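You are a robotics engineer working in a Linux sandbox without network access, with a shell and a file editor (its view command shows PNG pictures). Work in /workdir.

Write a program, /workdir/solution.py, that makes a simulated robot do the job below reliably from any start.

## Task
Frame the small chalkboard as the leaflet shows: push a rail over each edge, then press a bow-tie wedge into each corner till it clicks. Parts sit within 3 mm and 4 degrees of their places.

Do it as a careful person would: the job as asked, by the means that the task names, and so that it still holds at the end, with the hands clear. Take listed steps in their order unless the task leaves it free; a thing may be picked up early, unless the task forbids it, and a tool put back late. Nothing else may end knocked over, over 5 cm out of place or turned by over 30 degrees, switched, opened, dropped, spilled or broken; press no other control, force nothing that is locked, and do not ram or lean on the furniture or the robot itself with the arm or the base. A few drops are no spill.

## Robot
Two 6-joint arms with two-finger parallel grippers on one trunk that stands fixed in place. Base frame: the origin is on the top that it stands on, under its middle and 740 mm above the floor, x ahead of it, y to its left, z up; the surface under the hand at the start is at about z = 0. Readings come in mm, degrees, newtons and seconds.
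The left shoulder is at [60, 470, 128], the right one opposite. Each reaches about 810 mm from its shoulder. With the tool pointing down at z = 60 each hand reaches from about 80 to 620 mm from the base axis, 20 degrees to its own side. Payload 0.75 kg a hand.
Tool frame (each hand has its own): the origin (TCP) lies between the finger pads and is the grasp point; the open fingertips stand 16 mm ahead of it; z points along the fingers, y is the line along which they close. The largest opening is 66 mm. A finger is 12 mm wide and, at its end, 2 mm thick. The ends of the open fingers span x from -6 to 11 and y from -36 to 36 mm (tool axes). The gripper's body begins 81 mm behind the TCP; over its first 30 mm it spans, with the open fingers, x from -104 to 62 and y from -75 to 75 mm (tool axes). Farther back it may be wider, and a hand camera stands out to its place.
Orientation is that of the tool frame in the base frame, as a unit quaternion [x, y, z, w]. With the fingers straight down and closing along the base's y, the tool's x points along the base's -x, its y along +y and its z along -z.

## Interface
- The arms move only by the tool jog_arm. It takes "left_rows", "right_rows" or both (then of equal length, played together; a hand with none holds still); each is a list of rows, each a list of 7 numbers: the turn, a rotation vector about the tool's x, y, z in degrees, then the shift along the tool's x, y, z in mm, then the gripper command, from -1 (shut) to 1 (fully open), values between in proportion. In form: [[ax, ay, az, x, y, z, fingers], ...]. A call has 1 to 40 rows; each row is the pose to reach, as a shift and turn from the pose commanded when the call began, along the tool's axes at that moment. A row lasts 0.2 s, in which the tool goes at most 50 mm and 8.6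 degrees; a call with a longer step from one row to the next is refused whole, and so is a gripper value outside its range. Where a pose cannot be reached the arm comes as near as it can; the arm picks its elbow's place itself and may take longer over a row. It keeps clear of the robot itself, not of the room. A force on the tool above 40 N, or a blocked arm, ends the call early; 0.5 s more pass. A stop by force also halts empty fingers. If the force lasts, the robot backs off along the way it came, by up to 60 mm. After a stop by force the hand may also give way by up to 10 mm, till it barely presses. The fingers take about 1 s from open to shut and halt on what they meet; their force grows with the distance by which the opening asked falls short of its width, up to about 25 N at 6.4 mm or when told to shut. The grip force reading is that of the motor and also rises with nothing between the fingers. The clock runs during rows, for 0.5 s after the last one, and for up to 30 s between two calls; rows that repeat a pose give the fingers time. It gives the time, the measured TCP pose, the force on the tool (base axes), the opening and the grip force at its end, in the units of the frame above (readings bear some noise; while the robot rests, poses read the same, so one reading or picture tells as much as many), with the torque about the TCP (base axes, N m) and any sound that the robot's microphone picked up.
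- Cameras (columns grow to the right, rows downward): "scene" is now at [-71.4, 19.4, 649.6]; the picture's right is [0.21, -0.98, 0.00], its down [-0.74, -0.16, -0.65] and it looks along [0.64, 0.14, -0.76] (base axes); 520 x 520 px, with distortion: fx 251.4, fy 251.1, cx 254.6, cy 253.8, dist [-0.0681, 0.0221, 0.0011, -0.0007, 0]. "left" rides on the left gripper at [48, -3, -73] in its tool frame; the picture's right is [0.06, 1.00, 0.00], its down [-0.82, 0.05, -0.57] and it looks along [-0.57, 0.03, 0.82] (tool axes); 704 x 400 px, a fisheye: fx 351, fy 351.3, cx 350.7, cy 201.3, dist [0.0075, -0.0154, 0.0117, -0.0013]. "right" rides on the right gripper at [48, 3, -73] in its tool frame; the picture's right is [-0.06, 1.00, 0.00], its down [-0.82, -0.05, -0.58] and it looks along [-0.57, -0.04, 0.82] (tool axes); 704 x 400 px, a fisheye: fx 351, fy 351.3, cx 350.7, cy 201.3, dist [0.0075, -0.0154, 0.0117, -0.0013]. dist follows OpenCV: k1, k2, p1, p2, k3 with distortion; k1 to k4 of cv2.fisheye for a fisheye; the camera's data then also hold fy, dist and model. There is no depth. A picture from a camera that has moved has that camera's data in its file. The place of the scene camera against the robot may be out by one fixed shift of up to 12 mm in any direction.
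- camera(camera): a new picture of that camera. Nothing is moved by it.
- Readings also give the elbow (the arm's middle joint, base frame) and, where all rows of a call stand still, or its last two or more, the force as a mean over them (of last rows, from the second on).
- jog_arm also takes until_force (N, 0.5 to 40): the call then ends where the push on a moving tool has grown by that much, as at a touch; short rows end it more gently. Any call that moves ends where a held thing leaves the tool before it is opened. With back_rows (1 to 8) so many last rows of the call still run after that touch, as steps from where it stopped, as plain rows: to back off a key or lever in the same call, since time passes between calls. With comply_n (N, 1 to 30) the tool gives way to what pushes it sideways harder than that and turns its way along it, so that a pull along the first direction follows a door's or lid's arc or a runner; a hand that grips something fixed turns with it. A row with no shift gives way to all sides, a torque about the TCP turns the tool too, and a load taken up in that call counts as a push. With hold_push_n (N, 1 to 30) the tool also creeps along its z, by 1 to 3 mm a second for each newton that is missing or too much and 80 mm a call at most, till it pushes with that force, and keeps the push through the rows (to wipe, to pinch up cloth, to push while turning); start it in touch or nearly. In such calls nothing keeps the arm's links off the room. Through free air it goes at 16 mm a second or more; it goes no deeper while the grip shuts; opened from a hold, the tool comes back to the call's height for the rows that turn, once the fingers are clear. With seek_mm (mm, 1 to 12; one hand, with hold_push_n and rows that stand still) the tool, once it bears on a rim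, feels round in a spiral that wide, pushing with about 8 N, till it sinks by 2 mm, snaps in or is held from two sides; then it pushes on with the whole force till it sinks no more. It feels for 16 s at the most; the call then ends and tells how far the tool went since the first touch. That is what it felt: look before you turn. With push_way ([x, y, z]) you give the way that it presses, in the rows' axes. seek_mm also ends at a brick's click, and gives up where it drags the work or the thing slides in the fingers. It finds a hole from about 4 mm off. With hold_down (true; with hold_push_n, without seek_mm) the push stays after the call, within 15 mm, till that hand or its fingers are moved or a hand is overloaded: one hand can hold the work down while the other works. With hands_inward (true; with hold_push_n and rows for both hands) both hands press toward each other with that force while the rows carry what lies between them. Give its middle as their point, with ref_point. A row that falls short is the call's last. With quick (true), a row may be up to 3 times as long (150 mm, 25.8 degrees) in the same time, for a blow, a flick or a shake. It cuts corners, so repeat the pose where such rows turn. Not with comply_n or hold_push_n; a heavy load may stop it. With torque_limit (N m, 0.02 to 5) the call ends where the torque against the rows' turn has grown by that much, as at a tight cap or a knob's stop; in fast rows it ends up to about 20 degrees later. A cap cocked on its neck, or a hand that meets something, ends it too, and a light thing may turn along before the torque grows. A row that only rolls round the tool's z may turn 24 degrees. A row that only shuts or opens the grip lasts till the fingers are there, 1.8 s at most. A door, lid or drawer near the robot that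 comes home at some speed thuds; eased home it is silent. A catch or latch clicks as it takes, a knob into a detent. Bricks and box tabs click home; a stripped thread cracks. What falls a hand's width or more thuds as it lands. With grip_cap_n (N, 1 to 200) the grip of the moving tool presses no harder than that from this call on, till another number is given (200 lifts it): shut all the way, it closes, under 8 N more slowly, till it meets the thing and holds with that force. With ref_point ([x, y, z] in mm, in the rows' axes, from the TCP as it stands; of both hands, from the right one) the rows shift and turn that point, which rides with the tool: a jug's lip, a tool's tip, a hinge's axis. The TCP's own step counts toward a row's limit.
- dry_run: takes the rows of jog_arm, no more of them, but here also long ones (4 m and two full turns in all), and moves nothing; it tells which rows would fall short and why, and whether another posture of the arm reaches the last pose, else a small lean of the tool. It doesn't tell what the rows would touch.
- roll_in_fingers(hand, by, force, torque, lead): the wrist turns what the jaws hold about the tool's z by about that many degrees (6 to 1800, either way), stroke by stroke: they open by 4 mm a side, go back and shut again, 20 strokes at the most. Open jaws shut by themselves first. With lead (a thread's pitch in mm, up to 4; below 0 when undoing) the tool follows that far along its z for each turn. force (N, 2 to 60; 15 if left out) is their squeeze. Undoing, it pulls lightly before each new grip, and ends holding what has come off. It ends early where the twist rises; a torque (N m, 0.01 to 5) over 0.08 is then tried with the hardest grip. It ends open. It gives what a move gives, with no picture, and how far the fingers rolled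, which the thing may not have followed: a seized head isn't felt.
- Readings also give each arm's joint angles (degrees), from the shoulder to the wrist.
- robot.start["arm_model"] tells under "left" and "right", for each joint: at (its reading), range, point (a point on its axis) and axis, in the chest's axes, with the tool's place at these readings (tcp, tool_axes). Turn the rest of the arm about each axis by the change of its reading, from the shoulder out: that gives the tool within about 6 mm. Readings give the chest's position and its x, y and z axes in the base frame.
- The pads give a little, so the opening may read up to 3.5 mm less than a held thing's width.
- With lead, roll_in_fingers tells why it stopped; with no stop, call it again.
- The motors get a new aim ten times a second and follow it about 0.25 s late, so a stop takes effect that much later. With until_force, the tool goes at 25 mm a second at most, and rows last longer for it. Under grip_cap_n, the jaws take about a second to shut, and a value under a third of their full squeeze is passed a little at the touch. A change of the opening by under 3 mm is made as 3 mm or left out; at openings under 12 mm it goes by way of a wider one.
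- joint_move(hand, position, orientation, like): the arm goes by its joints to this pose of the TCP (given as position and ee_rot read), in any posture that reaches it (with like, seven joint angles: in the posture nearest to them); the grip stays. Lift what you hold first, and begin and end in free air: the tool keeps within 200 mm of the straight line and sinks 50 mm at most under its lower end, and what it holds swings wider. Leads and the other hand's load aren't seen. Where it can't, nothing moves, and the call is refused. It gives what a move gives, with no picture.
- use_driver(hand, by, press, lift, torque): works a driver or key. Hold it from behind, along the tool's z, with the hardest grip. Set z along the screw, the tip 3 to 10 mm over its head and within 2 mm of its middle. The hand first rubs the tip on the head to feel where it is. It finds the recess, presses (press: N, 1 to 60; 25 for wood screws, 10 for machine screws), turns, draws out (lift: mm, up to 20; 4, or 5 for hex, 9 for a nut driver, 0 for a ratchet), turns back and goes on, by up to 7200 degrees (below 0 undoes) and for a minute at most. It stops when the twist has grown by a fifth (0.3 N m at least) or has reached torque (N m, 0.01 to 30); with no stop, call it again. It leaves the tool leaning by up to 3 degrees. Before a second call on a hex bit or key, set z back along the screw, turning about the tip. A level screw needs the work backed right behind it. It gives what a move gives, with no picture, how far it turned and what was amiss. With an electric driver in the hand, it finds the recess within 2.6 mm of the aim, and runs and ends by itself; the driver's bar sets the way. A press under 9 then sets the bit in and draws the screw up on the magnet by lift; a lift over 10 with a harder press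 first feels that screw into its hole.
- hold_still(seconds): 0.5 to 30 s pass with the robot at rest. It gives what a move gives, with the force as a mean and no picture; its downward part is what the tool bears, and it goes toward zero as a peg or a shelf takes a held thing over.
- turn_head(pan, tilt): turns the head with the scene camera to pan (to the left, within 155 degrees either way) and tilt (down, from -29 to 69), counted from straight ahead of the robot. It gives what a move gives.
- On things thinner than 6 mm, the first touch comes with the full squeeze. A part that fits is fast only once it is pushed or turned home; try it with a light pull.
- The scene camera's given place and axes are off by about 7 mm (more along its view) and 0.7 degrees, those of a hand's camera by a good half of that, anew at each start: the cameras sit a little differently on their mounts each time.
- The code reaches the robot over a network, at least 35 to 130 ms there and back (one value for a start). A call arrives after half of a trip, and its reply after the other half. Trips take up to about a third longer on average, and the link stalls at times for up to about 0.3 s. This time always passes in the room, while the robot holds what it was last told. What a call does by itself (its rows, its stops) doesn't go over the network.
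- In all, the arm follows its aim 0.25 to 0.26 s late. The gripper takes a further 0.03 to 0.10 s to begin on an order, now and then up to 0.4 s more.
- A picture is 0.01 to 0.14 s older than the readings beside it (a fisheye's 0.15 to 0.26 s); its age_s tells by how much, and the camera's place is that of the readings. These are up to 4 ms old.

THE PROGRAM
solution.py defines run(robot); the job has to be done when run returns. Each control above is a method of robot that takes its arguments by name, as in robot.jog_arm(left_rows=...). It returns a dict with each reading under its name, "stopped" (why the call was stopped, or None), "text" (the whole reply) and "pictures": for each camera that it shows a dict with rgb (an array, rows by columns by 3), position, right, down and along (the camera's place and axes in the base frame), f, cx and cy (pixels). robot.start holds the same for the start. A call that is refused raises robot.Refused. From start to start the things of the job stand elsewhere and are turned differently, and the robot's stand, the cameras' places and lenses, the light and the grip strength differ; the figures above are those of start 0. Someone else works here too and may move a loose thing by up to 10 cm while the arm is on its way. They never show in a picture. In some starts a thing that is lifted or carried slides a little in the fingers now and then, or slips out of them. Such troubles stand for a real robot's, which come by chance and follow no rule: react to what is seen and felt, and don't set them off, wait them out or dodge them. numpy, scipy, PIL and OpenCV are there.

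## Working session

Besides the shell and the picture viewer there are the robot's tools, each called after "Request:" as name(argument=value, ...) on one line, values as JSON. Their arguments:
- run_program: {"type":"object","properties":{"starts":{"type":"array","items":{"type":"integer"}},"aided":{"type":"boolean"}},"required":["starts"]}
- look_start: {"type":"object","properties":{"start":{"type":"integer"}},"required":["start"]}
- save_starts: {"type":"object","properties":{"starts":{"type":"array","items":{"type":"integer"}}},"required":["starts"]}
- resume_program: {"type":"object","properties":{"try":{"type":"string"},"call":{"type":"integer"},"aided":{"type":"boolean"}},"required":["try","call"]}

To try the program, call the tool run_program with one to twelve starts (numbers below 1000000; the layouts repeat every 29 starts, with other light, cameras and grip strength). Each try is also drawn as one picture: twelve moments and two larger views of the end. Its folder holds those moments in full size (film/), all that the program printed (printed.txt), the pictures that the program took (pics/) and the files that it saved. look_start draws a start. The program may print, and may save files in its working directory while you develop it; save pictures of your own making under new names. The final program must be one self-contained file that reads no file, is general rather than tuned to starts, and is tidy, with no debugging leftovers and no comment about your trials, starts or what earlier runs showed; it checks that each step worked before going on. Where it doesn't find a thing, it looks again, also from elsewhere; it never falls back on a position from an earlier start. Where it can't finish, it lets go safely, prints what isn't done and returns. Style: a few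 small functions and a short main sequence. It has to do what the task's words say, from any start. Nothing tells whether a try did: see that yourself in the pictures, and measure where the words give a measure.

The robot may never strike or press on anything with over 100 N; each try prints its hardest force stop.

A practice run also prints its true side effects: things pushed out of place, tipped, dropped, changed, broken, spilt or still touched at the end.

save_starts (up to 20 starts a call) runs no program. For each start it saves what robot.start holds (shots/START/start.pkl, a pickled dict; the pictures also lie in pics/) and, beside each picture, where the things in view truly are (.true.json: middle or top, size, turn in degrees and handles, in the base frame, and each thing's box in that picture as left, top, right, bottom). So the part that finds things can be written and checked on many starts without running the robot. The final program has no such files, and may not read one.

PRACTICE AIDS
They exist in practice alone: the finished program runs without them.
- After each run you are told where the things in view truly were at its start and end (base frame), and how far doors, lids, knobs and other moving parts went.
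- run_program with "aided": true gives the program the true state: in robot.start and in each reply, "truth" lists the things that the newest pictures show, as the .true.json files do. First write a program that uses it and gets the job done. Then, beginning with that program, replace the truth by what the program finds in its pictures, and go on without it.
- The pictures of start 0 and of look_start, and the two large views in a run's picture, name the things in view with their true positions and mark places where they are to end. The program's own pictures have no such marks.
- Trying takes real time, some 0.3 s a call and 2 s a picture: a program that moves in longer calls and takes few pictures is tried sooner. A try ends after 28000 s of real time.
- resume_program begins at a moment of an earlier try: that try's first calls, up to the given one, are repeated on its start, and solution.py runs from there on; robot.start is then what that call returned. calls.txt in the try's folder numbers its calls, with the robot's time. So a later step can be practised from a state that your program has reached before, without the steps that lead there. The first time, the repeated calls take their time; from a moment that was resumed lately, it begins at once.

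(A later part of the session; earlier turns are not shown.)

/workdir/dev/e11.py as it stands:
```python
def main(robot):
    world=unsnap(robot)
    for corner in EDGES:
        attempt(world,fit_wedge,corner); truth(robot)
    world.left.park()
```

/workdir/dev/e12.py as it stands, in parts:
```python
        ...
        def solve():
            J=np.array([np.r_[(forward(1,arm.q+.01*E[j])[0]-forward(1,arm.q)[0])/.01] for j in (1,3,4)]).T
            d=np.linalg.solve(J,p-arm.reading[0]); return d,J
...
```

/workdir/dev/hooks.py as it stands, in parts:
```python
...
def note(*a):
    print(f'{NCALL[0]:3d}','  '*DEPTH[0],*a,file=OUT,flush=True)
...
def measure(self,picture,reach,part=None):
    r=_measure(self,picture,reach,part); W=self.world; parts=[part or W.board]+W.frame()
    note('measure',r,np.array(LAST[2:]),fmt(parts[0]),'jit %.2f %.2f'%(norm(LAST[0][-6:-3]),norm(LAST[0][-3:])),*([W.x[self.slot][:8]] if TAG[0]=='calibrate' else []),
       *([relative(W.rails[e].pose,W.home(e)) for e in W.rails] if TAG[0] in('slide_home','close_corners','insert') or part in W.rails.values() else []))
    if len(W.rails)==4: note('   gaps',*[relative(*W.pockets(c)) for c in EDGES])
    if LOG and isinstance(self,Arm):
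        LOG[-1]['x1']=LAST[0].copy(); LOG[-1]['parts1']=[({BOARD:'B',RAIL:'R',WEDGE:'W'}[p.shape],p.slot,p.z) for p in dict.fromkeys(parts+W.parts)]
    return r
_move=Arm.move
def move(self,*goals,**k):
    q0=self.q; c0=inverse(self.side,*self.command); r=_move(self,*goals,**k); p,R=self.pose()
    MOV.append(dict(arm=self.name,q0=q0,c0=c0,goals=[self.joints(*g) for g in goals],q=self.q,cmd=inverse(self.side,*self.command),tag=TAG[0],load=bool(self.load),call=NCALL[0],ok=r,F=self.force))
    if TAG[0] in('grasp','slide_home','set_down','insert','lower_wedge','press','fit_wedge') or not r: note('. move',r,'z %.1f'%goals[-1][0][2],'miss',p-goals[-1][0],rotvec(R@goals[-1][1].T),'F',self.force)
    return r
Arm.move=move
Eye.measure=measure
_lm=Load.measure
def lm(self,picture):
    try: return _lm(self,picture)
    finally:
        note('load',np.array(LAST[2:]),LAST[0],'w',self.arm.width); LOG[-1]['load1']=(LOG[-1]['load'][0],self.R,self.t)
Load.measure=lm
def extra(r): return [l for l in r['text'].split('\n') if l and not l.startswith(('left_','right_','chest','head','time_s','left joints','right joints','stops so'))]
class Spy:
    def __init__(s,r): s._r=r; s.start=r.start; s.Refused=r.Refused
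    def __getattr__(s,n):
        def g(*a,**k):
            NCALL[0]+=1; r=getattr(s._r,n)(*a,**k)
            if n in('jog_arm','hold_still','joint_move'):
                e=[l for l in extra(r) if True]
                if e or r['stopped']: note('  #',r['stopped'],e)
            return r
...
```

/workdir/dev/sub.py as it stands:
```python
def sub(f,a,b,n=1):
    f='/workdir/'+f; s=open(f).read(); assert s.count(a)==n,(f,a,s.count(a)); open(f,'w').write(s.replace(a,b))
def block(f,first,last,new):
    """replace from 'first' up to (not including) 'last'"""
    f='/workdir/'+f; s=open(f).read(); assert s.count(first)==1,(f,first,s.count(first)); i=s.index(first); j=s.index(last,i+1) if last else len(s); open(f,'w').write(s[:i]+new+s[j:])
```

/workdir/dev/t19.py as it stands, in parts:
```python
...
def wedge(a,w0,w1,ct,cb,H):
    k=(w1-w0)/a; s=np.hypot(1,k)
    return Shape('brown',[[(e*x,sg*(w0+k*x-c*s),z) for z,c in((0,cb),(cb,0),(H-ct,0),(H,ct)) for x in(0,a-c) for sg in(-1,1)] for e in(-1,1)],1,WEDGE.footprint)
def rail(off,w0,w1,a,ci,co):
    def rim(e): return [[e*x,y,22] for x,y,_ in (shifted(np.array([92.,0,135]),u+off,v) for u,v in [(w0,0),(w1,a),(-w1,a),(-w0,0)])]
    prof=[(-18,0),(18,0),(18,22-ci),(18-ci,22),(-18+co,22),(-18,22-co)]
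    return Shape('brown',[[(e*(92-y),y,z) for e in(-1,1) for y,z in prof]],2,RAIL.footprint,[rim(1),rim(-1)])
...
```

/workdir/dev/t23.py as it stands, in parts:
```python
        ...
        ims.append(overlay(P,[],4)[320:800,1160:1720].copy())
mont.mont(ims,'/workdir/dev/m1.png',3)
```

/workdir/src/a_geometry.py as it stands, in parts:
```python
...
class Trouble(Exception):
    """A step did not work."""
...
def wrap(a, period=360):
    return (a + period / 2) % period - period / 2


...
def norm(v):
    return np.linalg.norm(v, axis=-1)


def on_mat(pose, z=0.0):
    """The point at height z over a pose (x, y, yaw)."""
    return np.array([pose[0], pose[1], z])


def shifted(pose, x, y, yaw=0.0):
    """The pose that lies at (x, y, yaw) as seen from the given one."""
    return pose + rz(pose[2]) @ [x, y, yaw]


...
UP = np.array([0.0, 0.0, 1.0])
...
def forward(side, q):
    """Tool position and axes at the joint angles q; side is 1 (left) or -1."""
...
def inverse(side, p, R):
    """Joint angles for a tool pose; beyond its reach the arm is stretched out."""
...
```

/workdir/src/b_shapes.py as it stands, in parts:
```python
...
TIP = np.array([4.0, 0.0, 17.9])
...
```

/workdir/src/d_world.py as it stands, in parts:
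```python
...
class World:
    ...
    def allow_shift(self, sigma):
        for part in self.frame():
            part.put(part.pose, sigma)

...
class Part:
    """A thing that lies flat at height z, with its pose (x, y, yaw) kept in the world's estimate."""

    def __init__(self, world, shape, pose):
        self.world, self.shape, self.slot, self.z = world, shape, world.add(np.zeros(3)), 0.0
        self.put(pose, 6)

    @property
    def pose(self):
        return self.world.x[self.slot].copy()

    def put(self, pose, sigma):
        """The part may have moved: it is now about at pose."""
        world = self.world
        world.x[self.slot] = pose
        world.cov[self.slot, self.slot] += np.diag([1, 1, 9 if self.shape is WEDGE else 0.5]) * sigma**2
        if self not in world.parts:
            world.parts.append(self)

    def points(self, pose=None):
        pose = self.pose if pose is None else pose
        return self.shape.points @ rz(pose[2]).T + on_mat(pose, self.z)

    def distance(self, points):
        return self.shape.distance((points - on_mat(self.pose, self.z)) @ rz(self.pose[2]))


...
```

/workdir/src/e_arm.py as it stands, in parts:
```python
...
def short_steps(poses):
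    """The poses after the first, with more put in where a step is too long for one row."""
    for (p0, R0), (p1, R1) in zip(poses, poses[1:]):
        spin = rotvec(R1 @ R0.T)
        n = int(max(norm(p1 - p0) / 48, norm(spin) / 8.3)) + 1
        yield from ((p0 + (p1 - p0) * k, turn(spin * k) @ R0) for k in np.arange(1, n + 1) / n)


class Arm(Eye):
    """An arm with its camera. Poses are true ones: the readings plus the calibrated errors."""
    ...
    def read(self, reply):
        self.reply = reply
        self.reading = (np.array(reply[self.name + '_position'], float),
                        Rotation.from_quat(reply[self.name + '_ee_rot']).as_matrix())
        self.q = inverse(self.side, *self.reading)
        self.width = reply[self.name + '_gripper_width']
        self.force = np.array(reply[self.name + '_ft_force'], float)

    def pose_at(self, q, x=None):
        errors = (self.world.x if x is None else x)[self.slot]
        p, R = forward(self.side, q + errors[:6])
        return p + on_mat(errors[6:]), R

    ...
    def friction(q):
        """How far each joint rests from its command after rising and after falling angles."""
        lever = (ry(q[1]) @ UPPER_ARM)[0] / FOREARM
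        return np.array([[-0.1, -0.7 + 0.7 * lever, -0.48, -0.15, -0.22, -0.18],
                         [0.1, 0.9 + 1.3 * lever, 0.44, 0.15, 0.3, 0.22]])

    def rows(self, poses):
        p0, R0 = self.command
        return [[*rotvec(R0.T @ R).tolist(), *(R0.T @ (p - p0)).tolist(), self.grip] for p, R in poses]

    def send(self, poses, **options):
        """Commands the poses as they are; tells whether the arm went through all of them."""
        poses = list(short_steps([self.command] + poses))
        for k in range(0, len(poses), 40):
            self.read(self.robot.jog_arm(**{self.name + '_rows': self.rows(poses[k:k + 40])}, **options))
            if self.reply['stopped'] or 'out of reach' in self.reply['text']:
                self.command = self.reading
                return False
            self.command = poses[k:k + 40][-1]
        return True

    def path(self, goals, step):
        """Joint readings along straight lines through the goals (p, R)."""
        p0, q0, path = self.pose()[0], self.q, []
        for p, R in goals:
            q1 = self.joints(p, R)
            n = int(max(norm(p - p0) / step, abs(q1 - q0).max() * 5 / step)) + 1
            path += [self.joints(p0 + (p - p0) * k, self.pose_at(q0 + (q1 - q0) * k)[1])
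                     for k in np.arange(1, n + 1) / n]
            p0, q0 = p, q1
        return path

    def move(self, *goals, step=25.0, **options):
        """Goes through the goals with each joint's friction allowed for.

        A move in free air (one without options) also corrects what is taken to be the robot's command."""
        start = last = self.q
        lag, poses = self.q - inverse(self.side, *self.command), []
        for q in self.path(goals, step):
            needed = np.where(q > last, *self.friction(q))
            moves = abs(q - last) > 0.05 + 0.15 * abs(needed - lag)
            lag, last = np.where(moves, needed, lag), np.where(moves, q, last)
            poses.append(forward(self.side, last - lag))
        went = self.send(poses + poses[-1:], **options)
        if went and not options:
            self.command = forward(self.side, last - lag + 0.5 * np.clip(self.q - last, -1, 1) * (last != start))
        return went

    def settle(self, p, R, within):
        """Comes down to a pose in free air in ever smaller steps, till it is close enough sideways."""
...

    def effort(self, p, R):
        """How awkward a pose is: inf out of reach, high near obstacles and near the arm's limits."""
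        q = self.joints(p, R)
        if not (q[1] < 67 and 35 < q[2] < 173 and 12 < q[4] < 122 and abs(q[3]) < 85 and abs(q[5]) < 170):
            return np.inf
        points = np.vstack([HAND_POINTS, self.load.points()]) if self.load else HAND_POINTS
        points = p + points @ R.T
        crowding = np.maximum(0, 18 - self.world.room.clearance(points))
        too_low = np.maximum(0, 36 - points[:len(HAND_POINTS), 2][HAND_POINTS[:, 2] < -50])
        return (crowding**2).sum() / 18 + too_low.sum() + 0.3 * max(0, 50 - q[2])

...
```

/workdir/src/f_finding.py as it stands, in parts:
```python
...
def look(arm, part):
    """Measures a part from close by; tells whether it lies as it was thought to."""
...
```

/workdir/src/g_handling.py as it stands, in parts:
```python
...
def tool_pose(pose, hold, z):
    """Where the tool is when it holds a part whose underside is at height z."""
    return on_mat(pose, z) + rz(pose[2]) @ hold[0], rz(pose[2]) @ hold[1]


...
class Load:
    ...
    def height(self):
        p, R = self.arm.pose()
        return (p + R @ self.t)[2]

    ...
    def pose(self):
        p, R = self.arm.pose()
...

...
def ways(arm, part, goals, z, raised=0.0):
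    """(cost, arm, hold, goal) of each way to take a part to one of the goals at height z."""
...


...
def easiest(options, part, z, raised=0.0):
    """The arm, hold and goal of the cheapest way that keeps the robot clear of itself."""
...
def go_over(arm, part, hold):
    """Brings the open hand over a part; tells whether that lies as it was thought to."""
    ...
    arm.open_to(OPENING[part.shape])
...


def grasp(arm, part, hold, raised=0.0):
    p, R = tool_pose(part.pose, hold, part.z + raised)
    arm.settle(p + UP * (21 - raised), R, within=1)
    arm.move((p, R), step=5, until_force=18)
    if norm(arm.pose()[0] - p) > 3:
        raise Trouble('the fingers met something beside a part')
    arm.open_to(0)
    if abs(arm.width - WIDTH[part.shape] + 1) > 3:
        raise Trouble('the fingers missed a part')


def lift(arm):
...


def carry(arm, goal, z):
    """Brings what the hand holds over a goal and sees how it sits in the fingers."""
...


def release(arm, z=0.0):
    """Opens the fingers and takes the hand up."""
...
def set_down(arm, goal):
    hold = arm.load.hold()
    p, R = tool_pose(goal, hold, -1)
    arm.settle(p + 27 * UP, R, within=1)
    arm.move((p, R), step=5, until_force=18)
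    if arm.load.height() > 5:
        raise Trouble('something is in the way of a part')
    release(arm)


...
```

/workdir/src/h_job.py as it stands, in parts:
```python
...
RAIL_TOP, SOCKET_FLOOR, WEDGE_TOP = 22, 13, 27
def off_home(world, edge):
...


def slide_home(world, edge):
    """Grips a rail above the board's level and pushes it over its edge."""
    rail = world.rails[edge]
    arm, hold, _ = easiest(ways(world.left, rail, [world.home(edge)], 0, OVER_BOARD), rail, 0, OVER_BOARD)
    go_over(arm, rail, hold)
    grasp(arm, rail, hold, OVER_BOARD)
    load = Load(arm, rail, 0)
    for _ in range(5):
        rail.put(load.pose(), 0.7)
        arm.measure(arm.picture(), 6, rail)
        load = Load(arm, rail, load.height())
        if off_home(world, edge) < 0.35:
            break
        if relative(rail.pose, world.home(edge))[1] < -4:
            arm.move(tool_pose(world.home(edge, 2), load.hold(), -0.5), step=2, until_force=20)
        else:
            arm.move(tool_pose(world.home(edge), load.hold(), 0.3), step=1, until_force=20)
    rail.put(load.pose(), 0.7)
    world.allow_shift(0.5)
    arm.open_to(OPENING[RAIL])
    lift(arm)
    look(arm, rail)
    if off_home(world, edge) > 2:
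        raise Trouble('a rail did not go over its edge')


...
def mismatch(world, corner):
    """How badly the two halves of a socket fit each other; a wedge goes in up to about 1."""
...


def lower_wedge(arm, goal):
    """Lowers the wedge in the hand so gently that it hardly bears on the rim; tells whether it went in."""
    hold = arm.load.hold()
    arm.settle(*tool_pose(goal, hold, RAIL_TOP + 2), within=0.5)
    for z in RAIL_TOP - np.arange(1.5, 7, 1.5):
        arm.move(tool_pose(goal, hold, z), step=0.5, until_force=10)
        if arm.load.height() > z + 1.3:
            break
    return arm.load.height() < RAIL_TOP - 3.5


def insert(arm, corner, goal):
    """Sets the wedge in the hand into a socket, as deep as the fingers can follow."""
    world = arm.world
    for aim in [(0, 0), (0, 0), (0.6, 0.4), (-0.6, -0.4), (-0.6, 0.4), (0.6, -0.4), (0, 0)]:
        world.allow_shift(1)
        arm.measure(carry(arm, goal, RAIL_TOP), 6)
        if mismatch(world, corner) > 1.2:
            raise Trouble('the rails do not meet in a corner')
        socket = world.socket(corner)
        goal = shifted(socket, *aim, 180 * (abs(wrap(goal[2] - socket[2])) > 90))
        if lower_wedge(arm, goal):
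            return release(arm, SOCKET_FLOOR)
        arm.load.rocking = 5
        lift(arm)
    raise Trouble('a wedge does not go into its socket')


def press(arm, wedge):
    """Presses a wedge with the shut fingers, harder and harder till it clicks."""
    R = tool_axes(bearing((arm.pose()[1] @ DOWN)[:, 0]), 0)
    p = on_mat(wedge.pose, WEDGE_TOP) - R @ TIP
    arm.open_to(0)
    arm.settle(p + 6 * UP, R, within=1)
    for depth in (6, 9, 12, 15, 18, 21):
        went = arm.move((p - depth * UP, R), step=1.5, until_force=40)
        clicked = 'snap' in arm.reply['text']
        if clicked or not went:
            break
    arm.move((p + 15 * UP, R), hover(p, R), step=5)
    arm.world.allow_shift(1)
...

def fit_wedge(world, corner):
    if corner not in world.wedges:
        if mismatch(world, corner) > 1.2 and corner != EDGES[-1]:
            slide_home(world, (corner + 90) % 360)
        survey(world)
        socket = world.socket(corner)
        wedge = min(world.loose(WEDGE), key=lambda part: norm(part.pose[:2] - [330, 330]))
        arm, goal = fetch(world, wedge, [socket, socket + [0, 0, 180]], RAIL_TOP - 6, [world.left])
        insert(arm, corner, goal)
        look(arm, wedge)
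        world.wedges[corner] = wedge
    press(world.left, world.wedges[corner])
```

```bash
cd /workdir; cat > /tmp/ed.py <<'EOF'
import sys; sys.path.insert(0,'/workdir/dev')
from sub import *
block('src/e_arm.py','    def send(self, poses, **options):','    def path(self','''    @property
    def aim(self):
        return inverse(self.side, *self.command)

    def send(self, aims, **options):
        """Commands joint angles as they are; tells whether the arm went through all of them."""
        poses = list(short_steps([self.command] + [forward(self.side, aim) for aim in aims]))
        for k in range(0, len(poses), 40):
            self.read(self.robot.jog_arm(**{self.name + '_rows': self.rows(poses[k:k + 40])}, **options))
            if self.reply['stopped'] or 'out of reach' in self.reply['text']:
                self.command = self.reading
                return False
            self.command = poses[k:k + 40][-1]
        return True

''')
block('src/e_arm.py','    def move(self, *goals','    def effort(self','''    def at_ease(self, q):
        """The command under which the joints stay at q with nothing pulling on them."""
        return q - self.friction(q).mean(0)

    def move(self, *goals, step=25.0, until_force=None):
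        """Goes through the goals with each joint's friction allowed for.

        A move in free air ends at ease, and its miss corrects what is taken to be the robot's command."""
        start = last = self.q
        lag, aims = self.q - self.aim, []
        for q in self.path(goals, step):
            needed = np.where(q > last, *self.friction(q))
            moves = abs(q - last) > 0.05 + 0.1 * abs(needed - lag)
            lag, last = np.where(moves, needed, lag), np.where(moves, q, last)
            aims.append(last - lag)
        if until_force:
            self.send(aims + aims[-1:], until_force=until_force)
        elif self.send(aims + 3 * aims[-1:] + [self.at_ease(last)]):
            self.command = forward(self.side, self.aim + 0.4 * np.clip(self.q - last, -1, 1) * (last != start))

    def reach(self, p, R, within):
        """Goes to a pose in free air, and corrects what it misses by."""
        for _ in range(4):
            self.move((p, R), step=10)
            if norm((self.pose()[0] - p) * [1, 1, 0.4]) < within:
                return
        raise Trouble(f'the {self.name} hand does not get where it is to go')

    def line_up(self, point, target, within):
        """Turns the wrist till bowing the shoulder would take a point of the hand through a target.

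        The joints stick in short moves, so each correction takes a run-up and ends at ease."""
        def place(q):
            p, R = self.pose_at(q)
            return p + R @ point

        joints = np.eye(6)[[1, 3, 4]]
        for _ in range(10):
            rates = np.array([place(self.q + 0.1 * joint) - place(self.q) for joint in joints]) / 0.1
            turns = np.linalg.solve(rates.T, target - place(self.q))
            off = (abs(turns) * norm(rates) > within) * [0, 1, 1]
            if not off.any():
                return
            aim = self.aim + 0.7 * (turns * off) @ joints
            self.send([aim + k * off @ joints for k in (-1.3, -1.3, -1.3, -0.5, 0.25, 0.25, 0.25, 0.25, 0, 0)])

    def bow(self, step, count):
        """Lowers the hand by the shoulder alone, on a line that friction cannot bend. Yields after each step."""
        shoulder = np.eye(6)[1]
        self.send([self.aim + shoulder * (self.q - self.aim - self.friction(self.q)[0])])
        for _ in range(count):
            yield
            if not self.send(3 * [self.aim + step * shoulder]):
                break
        yield

    def ease(self):
        self.send(2 * [self.at_ease(self.q)])

    def open_to(self, width):
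        self.grip = float(width / 33 - 1)
        self.send(4 * [self.aim])

''')
sub('src/e_arm.py','0.3 * max(0, 50 - q[2])','0.3 * max(0, 55 - q[2])')
sub('src/g_handling.py','arm.settle(p + UP * (21 - raised), R, within=1)','arm.reach(p + UP * (22 - raised), R, within=1.8)')
sub('src/g_handling.py','arm.settle(p + 27 * UP, R, within=1)','arm.reach(p + 28 * UP, R, within=2)')
block('src/h_job.py','def lower_wedge','def fit_wedge','''def lower_wedge(arm, goal):
    """Lowers the wedge in the hand so gently that it hardly bears on the rim; tells whether it went in."""
    load = arm.load
    arm.reach(*tool_pose(goal, load.hold(), RAIL_TOP + 10), within=3)
    arm.line_up(load.t, on_mat(goal, RAIL_TOP), 0.35)
    for _ in arm.bow(0.2, 20):
        if load.height() < RAIL_TOP - 3.5 or arm.force[2] > 6:
            break
        if load.height() > RAIL_TOP + 5:
            arm.line_up(load.t, on_mat(goal, RAIL_TOP), 0.45)
    arm.ease()
    return load.height() < RAIL_TOP - 2.5


def insert(arm, corner, goal):
    """Sets the wedge in the hand into a socket."""
    world = arm.world
    for aim in [(0, 0), (0, 0), (0, 0), (0, 0.5), (0, -0.5), (0.5, 0), (-0.5, 0)]:
        world.allow_shift(1)
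        arm.measure(carry(arm, goal, RAIL_TOP), 6)
        if mismatch(world, corner) > 1.2:
            raise Trouble('the rails do not meet in a corner')
        socket = world.socket(corner)
        goal = shifted(socket, *aim, 180 * (abs(wrap(goal[2] - socket[2])) > 90))
        if lower_wedge(arm, goal):
            return release(arm, SOCKET_FLOOR)
        arm.load.rocking = 4
        lift(arm)
    raise Trouble('a wedge does not go into its socket')


def press(world, wedge):
    """Presses a wedge down with a fingertip on each half, harder and harder till it clicks."""
    arm, hold, _ = easiest(ways(world.left, wedge, [wedge.pose], wedge.z), wedge, wedge.z)
    go_over(arm, wedge, hold)
    R, top = tool_pose(wedge.pose, hold, 0)[1], on_mat(wedge.pose, WEDGE_TOP)
    lowest = TIP - [np.clip(30 * R[2, 0], -5, 5), 0, 0]
    arm.open_to(13)
    arm.reach(top + 9 * UP - R @ lowest, R, within=3)
    arm.line_up(lowest, top, 0.8)
    clicked = any('snap' in arm.reply['text'] for _ in arm.bow(0.3, 22))
    arm.ease()
    lift(arm)
    world.allow_shift(1)
    wedge.put(wedge.pose, 1)
    if not clicked:
        raise Trouble('a wedge did not click')


''')
sub('src/h_job.py','''        look(arm, wedge)
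        world.wedges[corner] = wedge
    press(world.left, world.wedges[corner])''','''        world.wedges[corner] = wedge
    press(world, world.wedges[corner])''')
sub('src/h_job.py','''    for _ in range(5):
        rail.put(load.pose(), 0.7)''','''    for _ in range(5):
        rail.put(load.pose(), 0.7)''')
sub('src/h_job.py','off_home(world, edge) < 0.35','off_home(world, edge) < 0.55')
sub('dev/hooks.py',"r=_move(self,*goals,**k); p,R=self.pose()","_move(self,*goals,**k); r=not self.reply['stopped']; p,R=self.pose()")
sub('dev/hooks.py',"Arm.move=move\n",'''Arm.move=move
_lu=Arm.line_up; _bow=Arm.bow; AIMED=[None]
def lateral(self):
    point,target=AIMED[0]; pl=lambda q:(lambda p,R:p+R@point)(*self.pose_at(q)); a=pl(self.q); d=pl(self.q+.1*np.eye(6)[1])-a
    return np.append((a+d*(target[2]-a[2])/d[2]-target)[:2],a[2]).round(1)
def lu(self,point,target,within):
    AIMED[0]=point,target; n=NCALL[0]; _lu(self,point,target,within)
    if NCALL[0]>n or within<.4: note('. lined up',NCALL[0]-n,lateral(self))
def bow(self,*a):
    out=[]
    try:
        for _ in _bow(self,*a): out.append('%s F%.0f'%(lateral(self),self.force[2])); yield
    finally: note('. bow',*out[-7:],'n',len(out))
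Arm.line_up=lu; Arm.bow=bow
''')
sub('dev/hooks.py',"e=[l for l in extra(r) if True]","e=[l[:60] for l in extra(r) if not l.startswith(('stopped','mean','the force'))]")
sub('dev/hooks.py',"note('  #',r['stopped'],e)","note('  #',(r['stopped'] or '')[:90],e)")
sub('dev/hooks.py',"if len(W.rails)==4: note('   gaps'","if len(W.rails)==4 and TAG[0] in('insert','slide_home'): note('   gaps'")
EOF
python /tmp/ed.py; grep -n "\.move(\|settle\|\.send(" src/*.py | grep -v "def " | cut -c1-170; ./build.sh dev/hooks.py dev/snap.py dev/e11.py
```

```text
src/e_arm.py:136:            self.send(aims + aims[-1:], until_force=until_force)
src/e_arm.py:137:        elif self.send(aims + 3 * aims[-1:] + [self.at_ease(last)]):
src/e_arm.py:143:            self.move((p, R), step=10)
src/e_arm.py:164:            self.send([aim + k * off @ joints for k in (-1.3, -1.3, -1.3, -0.5, 0.25, 0.25, 0.25, 0.25, 0, 0)])
src/e_arm.py:169:        self.send([self.aim + shoulder * (self.q - self.aim - self.friction(self.q)[0])])
src/e_arm.py:172:            if not self.send(3 * [self.aim + step * shoulder]):
src/e_arm.py:177:        self.send(2 * [self.at_ease(self.q)])
src/e_arm.py:181:        self.send(4 * [self.aim])
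src/e_arm.py:210:        self.move(*min(routes, key=cost))
src/e_arm.py:219:            self.move((on_mat(p, max(p[2], 55)), R), (on_mat(drawn_back, max(p[2], 170)), R), (goal, DOWN))
src/g_handling.py:136:    arm.move((p, R), step=5, until_force=18)
src/g_handling.py:146:    arm.move((p + 15 * UP, R), hover(p, R), step=10)
src/g_handling.py:171:    arm.move((p, R), step=5, until_force=18)
src/h_job.py:28:            arm.move(tool_pose(world.home(edge, 2), load.hold(), -0.5), step=2, until_force=20)
src/h_job.py:30:            arm.move(tool_pose(world.home(edge), load.hold(), 0.3), step=1, until_force=20)
1315 solution.py
```

Request:
resume_program(try="014_start0", call=324, aided=true)

```text
start 0: the program crashed; ended at 769 s after 157 calls; force stops 0; side effects: none; picture: runs/030_start0/film.png
truly, at the start (base frame, mm): grooved frame rail middle [298.0, 423.0, 11.0], turned 96.0 degrees; grooved frame rail middle [296.0, -28.0, 11.0], turned 172.0 degrees; grooved frame rail middle [292.0, -134.0, 11.0], turned 3.0 degrees; grooved frame rail middle [245.0, 272.0, 11.0], turned -3.0 degrees; bow-tie wedge middle [491.0, 461.0, 7.0], turned 8.0 degrees; bow-tie wedge middle [444.0, 324.0, 7.0], turned 124.0 degrees; bow-tie wedge middle [229.0, -227.0, 7.0], turned -60.0 degrees; bow-tie wedge middle [399.0, -242.0, 7.0], turned -50.0 degrees; small lettered chalkboard middle [360.0, 125.0, 8.0], turned -90.0 degrees; frame leaflet middle [605.0, 202.0, 133.0], turned -93.0 degrees; pumpkin rib middle [300.0, -349.0, 67.0], turned 90.0 degrees; pumpkin rib middle [365.0, -349.0, 67.0], turned 90.0 degrees; pumpkin rib middle [430.0, -349.0, 67.0], turned 90.0 degrees; lantern roof middle [285.0, 672.0, 34.0], turned -88.0 degrees
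truly, at the end (base frame, mm): grooved frame rail middle [359.0, 220.0, 11.0], turned 180.0 degrees; grooved frame rail middle [360.0, 34.0, 11.0], turned -1.0 degrees; grooved frame rail middle [267.0, 129.0, 11.0], turned -90.0 degrees; grooved frame rail middle [451.0, 126.0, 11.0], turned 90.0 degrees; bow-tie wedge middle [491.0, 461.0, 7.0], turned 8.0 degrees; bow-tie wedge middle [275.0, 56.0, 31.0], turned -39.0 degrees; bow-tie wedge middle [229.0, -227.0, 7.0], turned -60.0 degrees; bow-tie wedge middle [399.0, -242.0, 7.0], turned -50.0 degrees; pumpkin rib middle [300.0, -349.0, 67.0], turned 90.0 degrees; pumpkin rib middle [365.0, -349.0, 67.0], turned 90.0 degrees; pumpkin rib middle [430.0, -349.0, 67.0], turned 90.0 degrees; slotted oak stand middle [365.0, -535.0, 64.0], turned -90.0 degrees; lantern roof middle [285.0, 672.0, 34.0], turned -88.0 degrees; carrying ring middle [150.0, 730.0, 24.0], turned -60.0 degrees; grooved corner post middle [310.0, 800.0, 70.0], turned 0.0 degrees; grooved corner post middle [380.0, 800.0, 70.0], turned 90.0 degrees
cpu 7.017475336 calls 481 pics 18
Traceback (most recent call last):
  File "solution.py", line 1308, in run
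    try: (globals().get('main') or _run)(Spy(robot))
         ~~~~~~~~~~~~~~~~~~~~~~~~~~~~~~~^^^^^^^^^^^^
  File "solution.py", line 1314, in main
    attempt(world,fit_wedge,corner); truth(robot)
    ~~~~~~~^^^^^^^^^^^^^^^^^^^^^^^^
  File "solution.py", line 1174, in attempt
    return step(world, *arguments)
  File "solution.py", line 1226, in g
    try: r=f(*a,**k)
           ~^^^^^^^^
  File "solution.py", line 1153, in fit_wedge
    press(world, world.wedges[corner])
    ~~~~~^^^^^^^^^^^^^^^^^^^^^^^^^^^^^
  File "solution.py", line 1226, in g
    try: r=f(*a,**k)
           ~^^^^^^^^
  File "solution.py", line 1128, in press
    go_over(arm, wedge, hold)
    ~~~~~~~^^^^^^^^^^^^^^^^^^
  File "solution.py", line 959, in go_over
    return look(arm, part)
  File "solution.py", line 1226, in g
    try: r=f(*a,**k)
           ~^^^^^^^^
  File "solution.py", line 826, in look
    raise Trouble('a part is not where it was')
<run_path>.Trouble: a part is not where it was
```

```bash
cd /workdir; cut -c1-260 runs/030_start0/trace.txt | sed -n 1,150p
```

```text
324  fit_wedge  270
324    slide_home  0
324      easiest <14> R[365.85  37.52   0.1 ] 0 7.50
326       -> (left [ 4.   0.  22.9]y0l0s0 [364.63  35.45   0.54]) 0.0s
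327      . move True z 72.9 miss [0.37 1.57 2.28] [ 0.1  -0.16 -0.02] F [-0.7  1.3  0.1]
328      look left R[365.85  37.52   0.1 ]
329        measure True [0.91 0.79] R[365.1   35.47  -0.12] jit 0.25 0.02 [-1.97  0.08 -0.12] [ 0.5   0.08 -0.66] [-0.52 -0.02  0.13] [ 0.03 -0.54  0.05]
329       -> True 0.1s
329      grasp left R[365.1   35.47  -0.12] [ 4.   0.  22.9]y0l0s0 7.50
330        . move True z 44.9 miss [ 1.24  2.24 -0.52] [ 0.54 -0.05  0.05] F [-4.2  6.2 -2.2]
331        . move True z 44.9 miss [ 0.71  0.25 -0.49] [ 0.21 -0.18  0.06] F [ 1.2 -0.6  0.9]
332        . move True z 30.4 miss [ 0.88 -0.45 -0.25] [-0.21 -0.35  0.12] F [ 0.8 -1.   2.5]
334      measure True [0.85 0.95] R[364.98  35.21  -0.1 ] jit 0.07 0.02 [-1.97  0.08 -0.12] [ 0.37 -0.17 -0.63] [-0.56 -0.    0.13] [ 0.04 -0.51  0.04]
334         gaps [-1.17  0.43  0.51] [-0.29 -0.56 -0.76] [-0.7   0.92  0.08] [1.29 0.86 0.16]
335      . move True z 29.5 miss [ 0.38 -0.22 -0.31] [ 0.    0.   -0.52] F [ 4.5 -4.7  8.8]
336      measure True [0.86 0.95] R[364.88  35.12   0.03] jit 0.03 0.00 [-1.96  0.07 -0.12] [ 0.27 -0.26 -0.51] [-0.56  0.02  0.11] [ 0.05 -0.51  0.04]
336         gaps [-1.31  0.7   0.39] [-0.26 -0.43 -0.62] [-0.7   0.92  0.07] [1.29 0.86 0.16]
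337      . move True z 29.5 miss [ 0.17 -0.3  -0.31] [ 0.    0.   -0.51] F [-0.5  1.8  7.2]
338      measure True [0.86 0.95] R[364.8   35.13   0.01] jit 0.02 0.00 [-1.96  0.07 -0.12] [ 0.18 -0.25 -0.52] [-0.57  0.03  0.11] [ 0.05 -0.51  0.04]
338         gaps [-1.22  0.74  0.4 ] [-0.31 -0.39 -0.63] [-0.7   0.92  0.07] [1.29 0.86 0.16]
339      . move True z 29.5 miss [ 0.19 -0.19 -0.31] [-0.   -0.   -0.52] F [ 5.3 -4.8  8.6]
340      measure True [0.85 0.95] R[364.77  35.2    0.02] jit 0.02 0.00 [-1.96  0.06 -0.12] [ 0.15 -0.18 -0.52] [-0.57  0.04  0.1 ] [ 0.05 -0.5   0.04]
340         gaps [-1.15  0.71  0.4 ] [-0.26 -0.32 -0.62] [-0.7   0.92  0.07] [1.29 0.85 0.16]
341      . move True z 29.5 miss [ 0.15 -0.22 -0.32] [-0.   -0.   -0.52] F [-0.2  1.1  7.2]
342      measure True [0.89 0.95] R[364.75  35.24   0.01] jit 0.01 0.01 [-1.96  0.06 -0.12] [ 0.13 -0.14 -0.53] [-0.58  0.05  0.11] [ 0.06 -0.5   0.04]
342         gaps [-1.11  0.69  0.4 ] [-0.25 -0.29 -0.63] [-0.7   0.92  0.07] [1.29 0.85 0.16]
343      . move True z 29.5 miss [ 0.03 -0.19 -0.32] [ 0.    0.   -0.41] F [0.1 1.1 7.3]
345      . move True z 76.7 miss [ 0.1  -0.07 -5.38] [ 0.36  0.46 -0.19] F [ 1.2 -3.1 -1.5]
345      look left R[364.64  35.23   0.12]
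346        measure True [0.91 0.8 ] R[364.68  35.35  -0.01] jit 0.07 0.03 [-1.95  0.07 -0.12] [ 0.07 -0.04 -0.54] [-0.53  0.1   0.06] [ 0.06 -0.59  0.04]
346       -> True 0.1s
346    survey 
349     -> B[363.75 127.38   0.54] R[271.81 128.48 -89.59] R[364.68  35.35  -0.01] R[455.66 127.7   90.6 ] R[ 362.83  219.96 -179.43] W[ 234. -232.  168.] W[ 405. -247.    0.] W[498. 464.  60.] W[447. 323. 168.] 0.5s
349    fetch  W[447. 323. 168.] ([274.57  37.93 -44.8 ] [274.57  37.93 135.2 ]) 16 (left)
349      easiest <28> W[447. 323. 168.] 16
351       -> (left [ 0.   4.  23.9]y90l0s0 [274.57  37.93 -44.8 ]) 0.0s
353      look left W[447. 323. 168.]
354        measure True [1.   0.89] W[447.11 326.67 169.79] jit 0.39 0.12
354       -> True 0.2s
354      grasp left W[447.11 326.67 169.79] [ 0.   4.  23.9]y90l0s0
355        . move True z 45.9 miss [ 0.17 -0.03  0.01] [-0.11 -0.08  0.17] F [ 2.1 -1.   0.2]
356        . move True z 23.9 miss [-0.36  0.24  1.24] [-0.07  0.11  0.06] F [ 0.6 -0.8  2.8]
359      load [1. 1.] [ 0.7  -0.89  0.48 -0.12 -0.46 -0.03] w 27.0
359    insert left 270 [274.57  37.93 -44.8 ]
359      carry left [274.57  37.93 -44.8 ] 22
362        load [0.81 0.79] [ 0.02  0.01 -0.17 -0.05 -0.32 -0.08] w 27.0
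362      measure True [0.88 0.  ] B[363.55 127.12   0.53] jit 0.12 0.05 [-0.83  0.4  -0.45] [ 0.39 -0.09 -0.53] [-0.45 -0.03  0.16] [-0.32 -0.72 -0.05]
362         gaps [-0.55 -0.46  0.08] [-0.24 -0.42 -0.68] [-0.4   1.16  0.2 ] [ 0.57 -0.54  0.4 ]
362      lower_wedge left [274.44  37.07 -44.95]
363        . move True z 56.5 miss [ 1.41 -0.72  0.77] [ 0.06 -0.37 -0.23] F [ 1.5 -1.7  0.5]
369        . lined up 6 [-0.2 -0.  32.2]
373        . lined up 2 [ 0.1 -0.4 28.7]
377        . lined up 2 [ 0.   0.3 25.5]
381        . bow [-0.3  0.5 29.7] F0 [ 0.1 -0.4 28.4] F1 [ 0.4 -0.5 27.7] F1 [-0.1  0.2 25.2] F1 [ 0.   0.1 24.8] F3 [-0.1 -0.  24.3] F4 [-0.1 -0.  24.1] F8 n 8
382       -> False 0.1s
383      . move True z 98.6 miss [ 0.44 -0.24 -3.6 ] [ 0.55 -0.07  0.11] F [ 2.8 -5.7  0.9]
383      carry left [274.44  37.07 -44.95] 22
385        load [0.74 0.74] [ 0.02 -0.02  3.29 -0.1  -2.64  0.08] w 27.0
385      measure True [0.81 0.  ] B[363.54 127.12   0.54] jit 0.13 0.06 [-0.48  1.47 -0.5 ] [ 0.91 -0.59 -0.79] [-0.48  0.02  0.38] [ 0.03 -0.31 -0.17]
385         gaps [-0.05 -0.32  0.29] [-0.69 -1.19 -1.16] [0.02 0.78 0.55] [ 1.55 -1.71  0.33]
385      lower_wedge left [275.19  36.84 -45.11]
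386        . move True z 59.6 miss [0.52 0.28 2.31] [-0.26 -0.08 -0.12] F [-1.   0.  -0.9]
390        . lined up 4 [-0.2 -0.4 35.2]
398        . lined up 5 [ 0.3  0.3 31.1]
400        . lined up 1 [-0.3 -0.3 30.8]
407        . bow [-0.3 -0.3 30.4] F0 [-0.1 -0.3 29.3] F2 [-0.2  0.2 26.3] F0 [ 0.4  0.3 25.5] F2 [ 0.6  0.3 24.7] F2 [ 0.6  0.1 22.8] F2 [ 0.5  0.1 22.8] F6 n 11
408       -> False 0.1s
409      . move True z 100.3 miss [-0.77  0.19 -1.48] [ 0.18 -0.1   0.12] F [ 2.2 -3.6 -0.2]
409      carry left [275.19  36.84 -45.11] 22
411        load [0.8  0.69] [ 0.    0.02  0.13  0.08 -0.99 -0.07] w 27.0
411      measure True [0.98 0.  ] B[363.54 127.12   0.54] jit 0.05 0.03 [-0.19  0.99 -0.25] [ 1.14 -0.85 -0.76] [-0.44 -0.36  0.33] [-0.21 -0.59 -0.24]
411         gaps [-0.28 -0.51  0.51] [-0.93 -1.32 -1.09] [-0.22  0.72  0.57] [ 0.28 -1.39  0.01]
411      lower_wedge left [275.27  36.55 -44.97]
412        . move True z 59.6 miss [-1.73  0.41  4.01] [-0.23 -0.1   0.04] F [-0.1  1.2 -0.1]
413          # stopped in row 8 (left hand): the held thing left the tool; the commanded pose is now the  []
417        . lined up 5 [ 0.2  0.  36.2]
424        . lined up 2 [ 0.2  0.  30.5]
436        . bow [-0.   0.  24.2] F2 [-0.1  0.3 20.7] F0 [-0.   0.3 20.4] F2 [-0.1  0.  19.5] F2 [-0.  -0.2 19.2] F3 [-0.1 -0.4 19.1] F6 [-0.2 -1.1 17.7] F8 n 17
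437       -> True 0.1s
437      release left 13
439    press  W[274.74  36.27 -45.12]
439      easiest <14> W[274.74  36.27 -45.12] 13
441       -> (left [ 0.   4.  23.9]y90l0s0 [274.74  36.27 -45.12]) 0.0s
442      . move True z 86.9 miss [ 0.07 -0.2   4.69] [-0.35 -0.36 -0.14] F [-0.2 -0.1 -0.7]
443      look left W[274.74  36.27 -45.12]
444        measure False [0.72 0.23] W[274.74  36.27 -45.12] jit 0.03 0.02
444        measure False [0.79 0.  ] W[220.74 -17.73   8.88] jit 0.22 0.05
444        measure False [0.79 0.  ] W[210.86 -19.28   8.88] jit 0.22 0.05
444        measure False [0.79 0.  ] W[230.62 -16.19   8.88] jit 0.22 0.05
444        !! look Trouble('a part is not where it was')
444      !! press Trouble('a part is not where it was')
444    !! fit_wedge Trouble('a part is not where it was')
444  let_go right
444  let_go left
446  fit_wedge  270
446    press  W[274.74  36.27 -45.12]
446      easiest <14> W[274.74  36.27 -45.12] 13
448       -> (left [ 0.   4.  23.9]y90l0s0 [274.74  36.27 -45.12]) 0.0s
449      . move True z 86.9 miss [-0.23 -1.26  2.83] [-0.03 -0.45  0.11] F [ 0.1  1.4 -0.6]
450      look left W[274.74  36.27 -45.12]
451        measure False [0.72 0.23] W[274.74  36.27 -45.12] jit 0.05 0.02
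451        measure False [0.81 0.  ] W[220.74 -17.73 -87.12] jit 0.23 0.06
451        measure False [0.81 0.  ] W[220.24  -7.75 -87.12] jit 0.23 0.06
451        measure False [0.81 0.  ] W[221.24 -27.72 -87.12] jit 0.23 0.06
451        !! look Trouble('a part is not where it was')
451      !! press Trouble('a part is not where it was')
451    !! fit_wedge Trouble('a part is not where it was')
451  let_go right
451  let_go left
453  fit_wedge  270
453    press  W[274.74  36.27 -45.12]
453      easiest <14> W[274.74  36.27 -45.12] 13
455       -> (left [ 0.   4.  23.9]y90l0s0 [274.74  36.27 -45.12]) 0.0s
456      . move True z 86.9 miss [1.95 0.73 1.36] [ 0.1  -0.28 -0.24] F [-1.2  0.9  0.7]
457      look left W[274.74  36.27 -45.12]
458        measure False [0.75 0.31] W[274.74  36.27 -45.12] jit 0.06 0.01
458        measure False [0.79 0.  ] W[220.74 -17.73   8.88] jit 0.13 0.02
458        measure False [0.79 0.  ] W[210.86 -19.28   8.88] jit 0.13 0.02
458        measure False [0.79 0.  ] W[230.62 -16.19   8.88] jit 0.13 0.02
458        !! look Trouble('a part is not where it was')
458      !! press Trouble('a part is not where it was')
458    !! fit_wedge Trouble('a part is not where it was')
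458  let_go right
458  let_go left
460  fit_wedge  270
460    press  W[274.74  36.27 -45.12]
460      easiest <14> W[274.74  36.27 -45.12] 13
462       -> (left [ 0.   4.  23.9]y90l0s0 [274.74  36.27 -45.12]) 0.0s
463      . move True z 86.9 miss [ 1.64  0.84 -0.07] [ 0.27 -0.33  0.02] F [-0.4  0.9 -0.1]
464      look left W[274.74  36.27 -45.12]
465        measure False [0.71 0.23] W[274.74  36.27 -45.12] jit 0.08 0.02
465        measure False [0.76 0.  ] W[220.74 -17.73   8.88] jit 0.16 0.04
465        measure False [0.76 0.  ] W[210.86 -19.28   8.88] jit 0.16 0.04
465        measure False [0.76 0.  ] W[230.62 -16.19   8.88] jit 0.16 0.04
465        !! look Trouble('a part is not where it was')
465      !! press Trouble('a part is not where it was')
465    !! fit_wedge Trouble('a part is not where it was')
465  let_go right
465  let_go left
467  fit_wedge  270
467    press  W[274.74  36.27 -45.12]
467      easiest <14> W[274.74  36.27 -45.12] 13
469       -> (left [ 0.   4.  23.9]y90l0s0 [274.74  36.27 -45.12]) 0.0s
470      . move True z 86.9 miss [ 1.23  0.64 -1.58] [ 0.47 -0.23 -0.12] F [-0.7  0.6  0. ]
471      look left W[274.74  36.27 -45.12]
472        measure False [0.71 0.31] W[274.74  36.27 -45.12] jit 0.02 0.02
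472        measure False [0.79 0.  ] W[ 220.74  -17.73 -135.12] jit 0.20 0.05
472        measure False [0.79 0.  ] W[ 227.82  -10.68 -135.12] jit 0.20 0.05
472        measure False [0.79 0.  ] W[ 213.65  -24.79 -135.12] jit 0.20 0.05
472        !! look Trouble('a part is not where it was')
```

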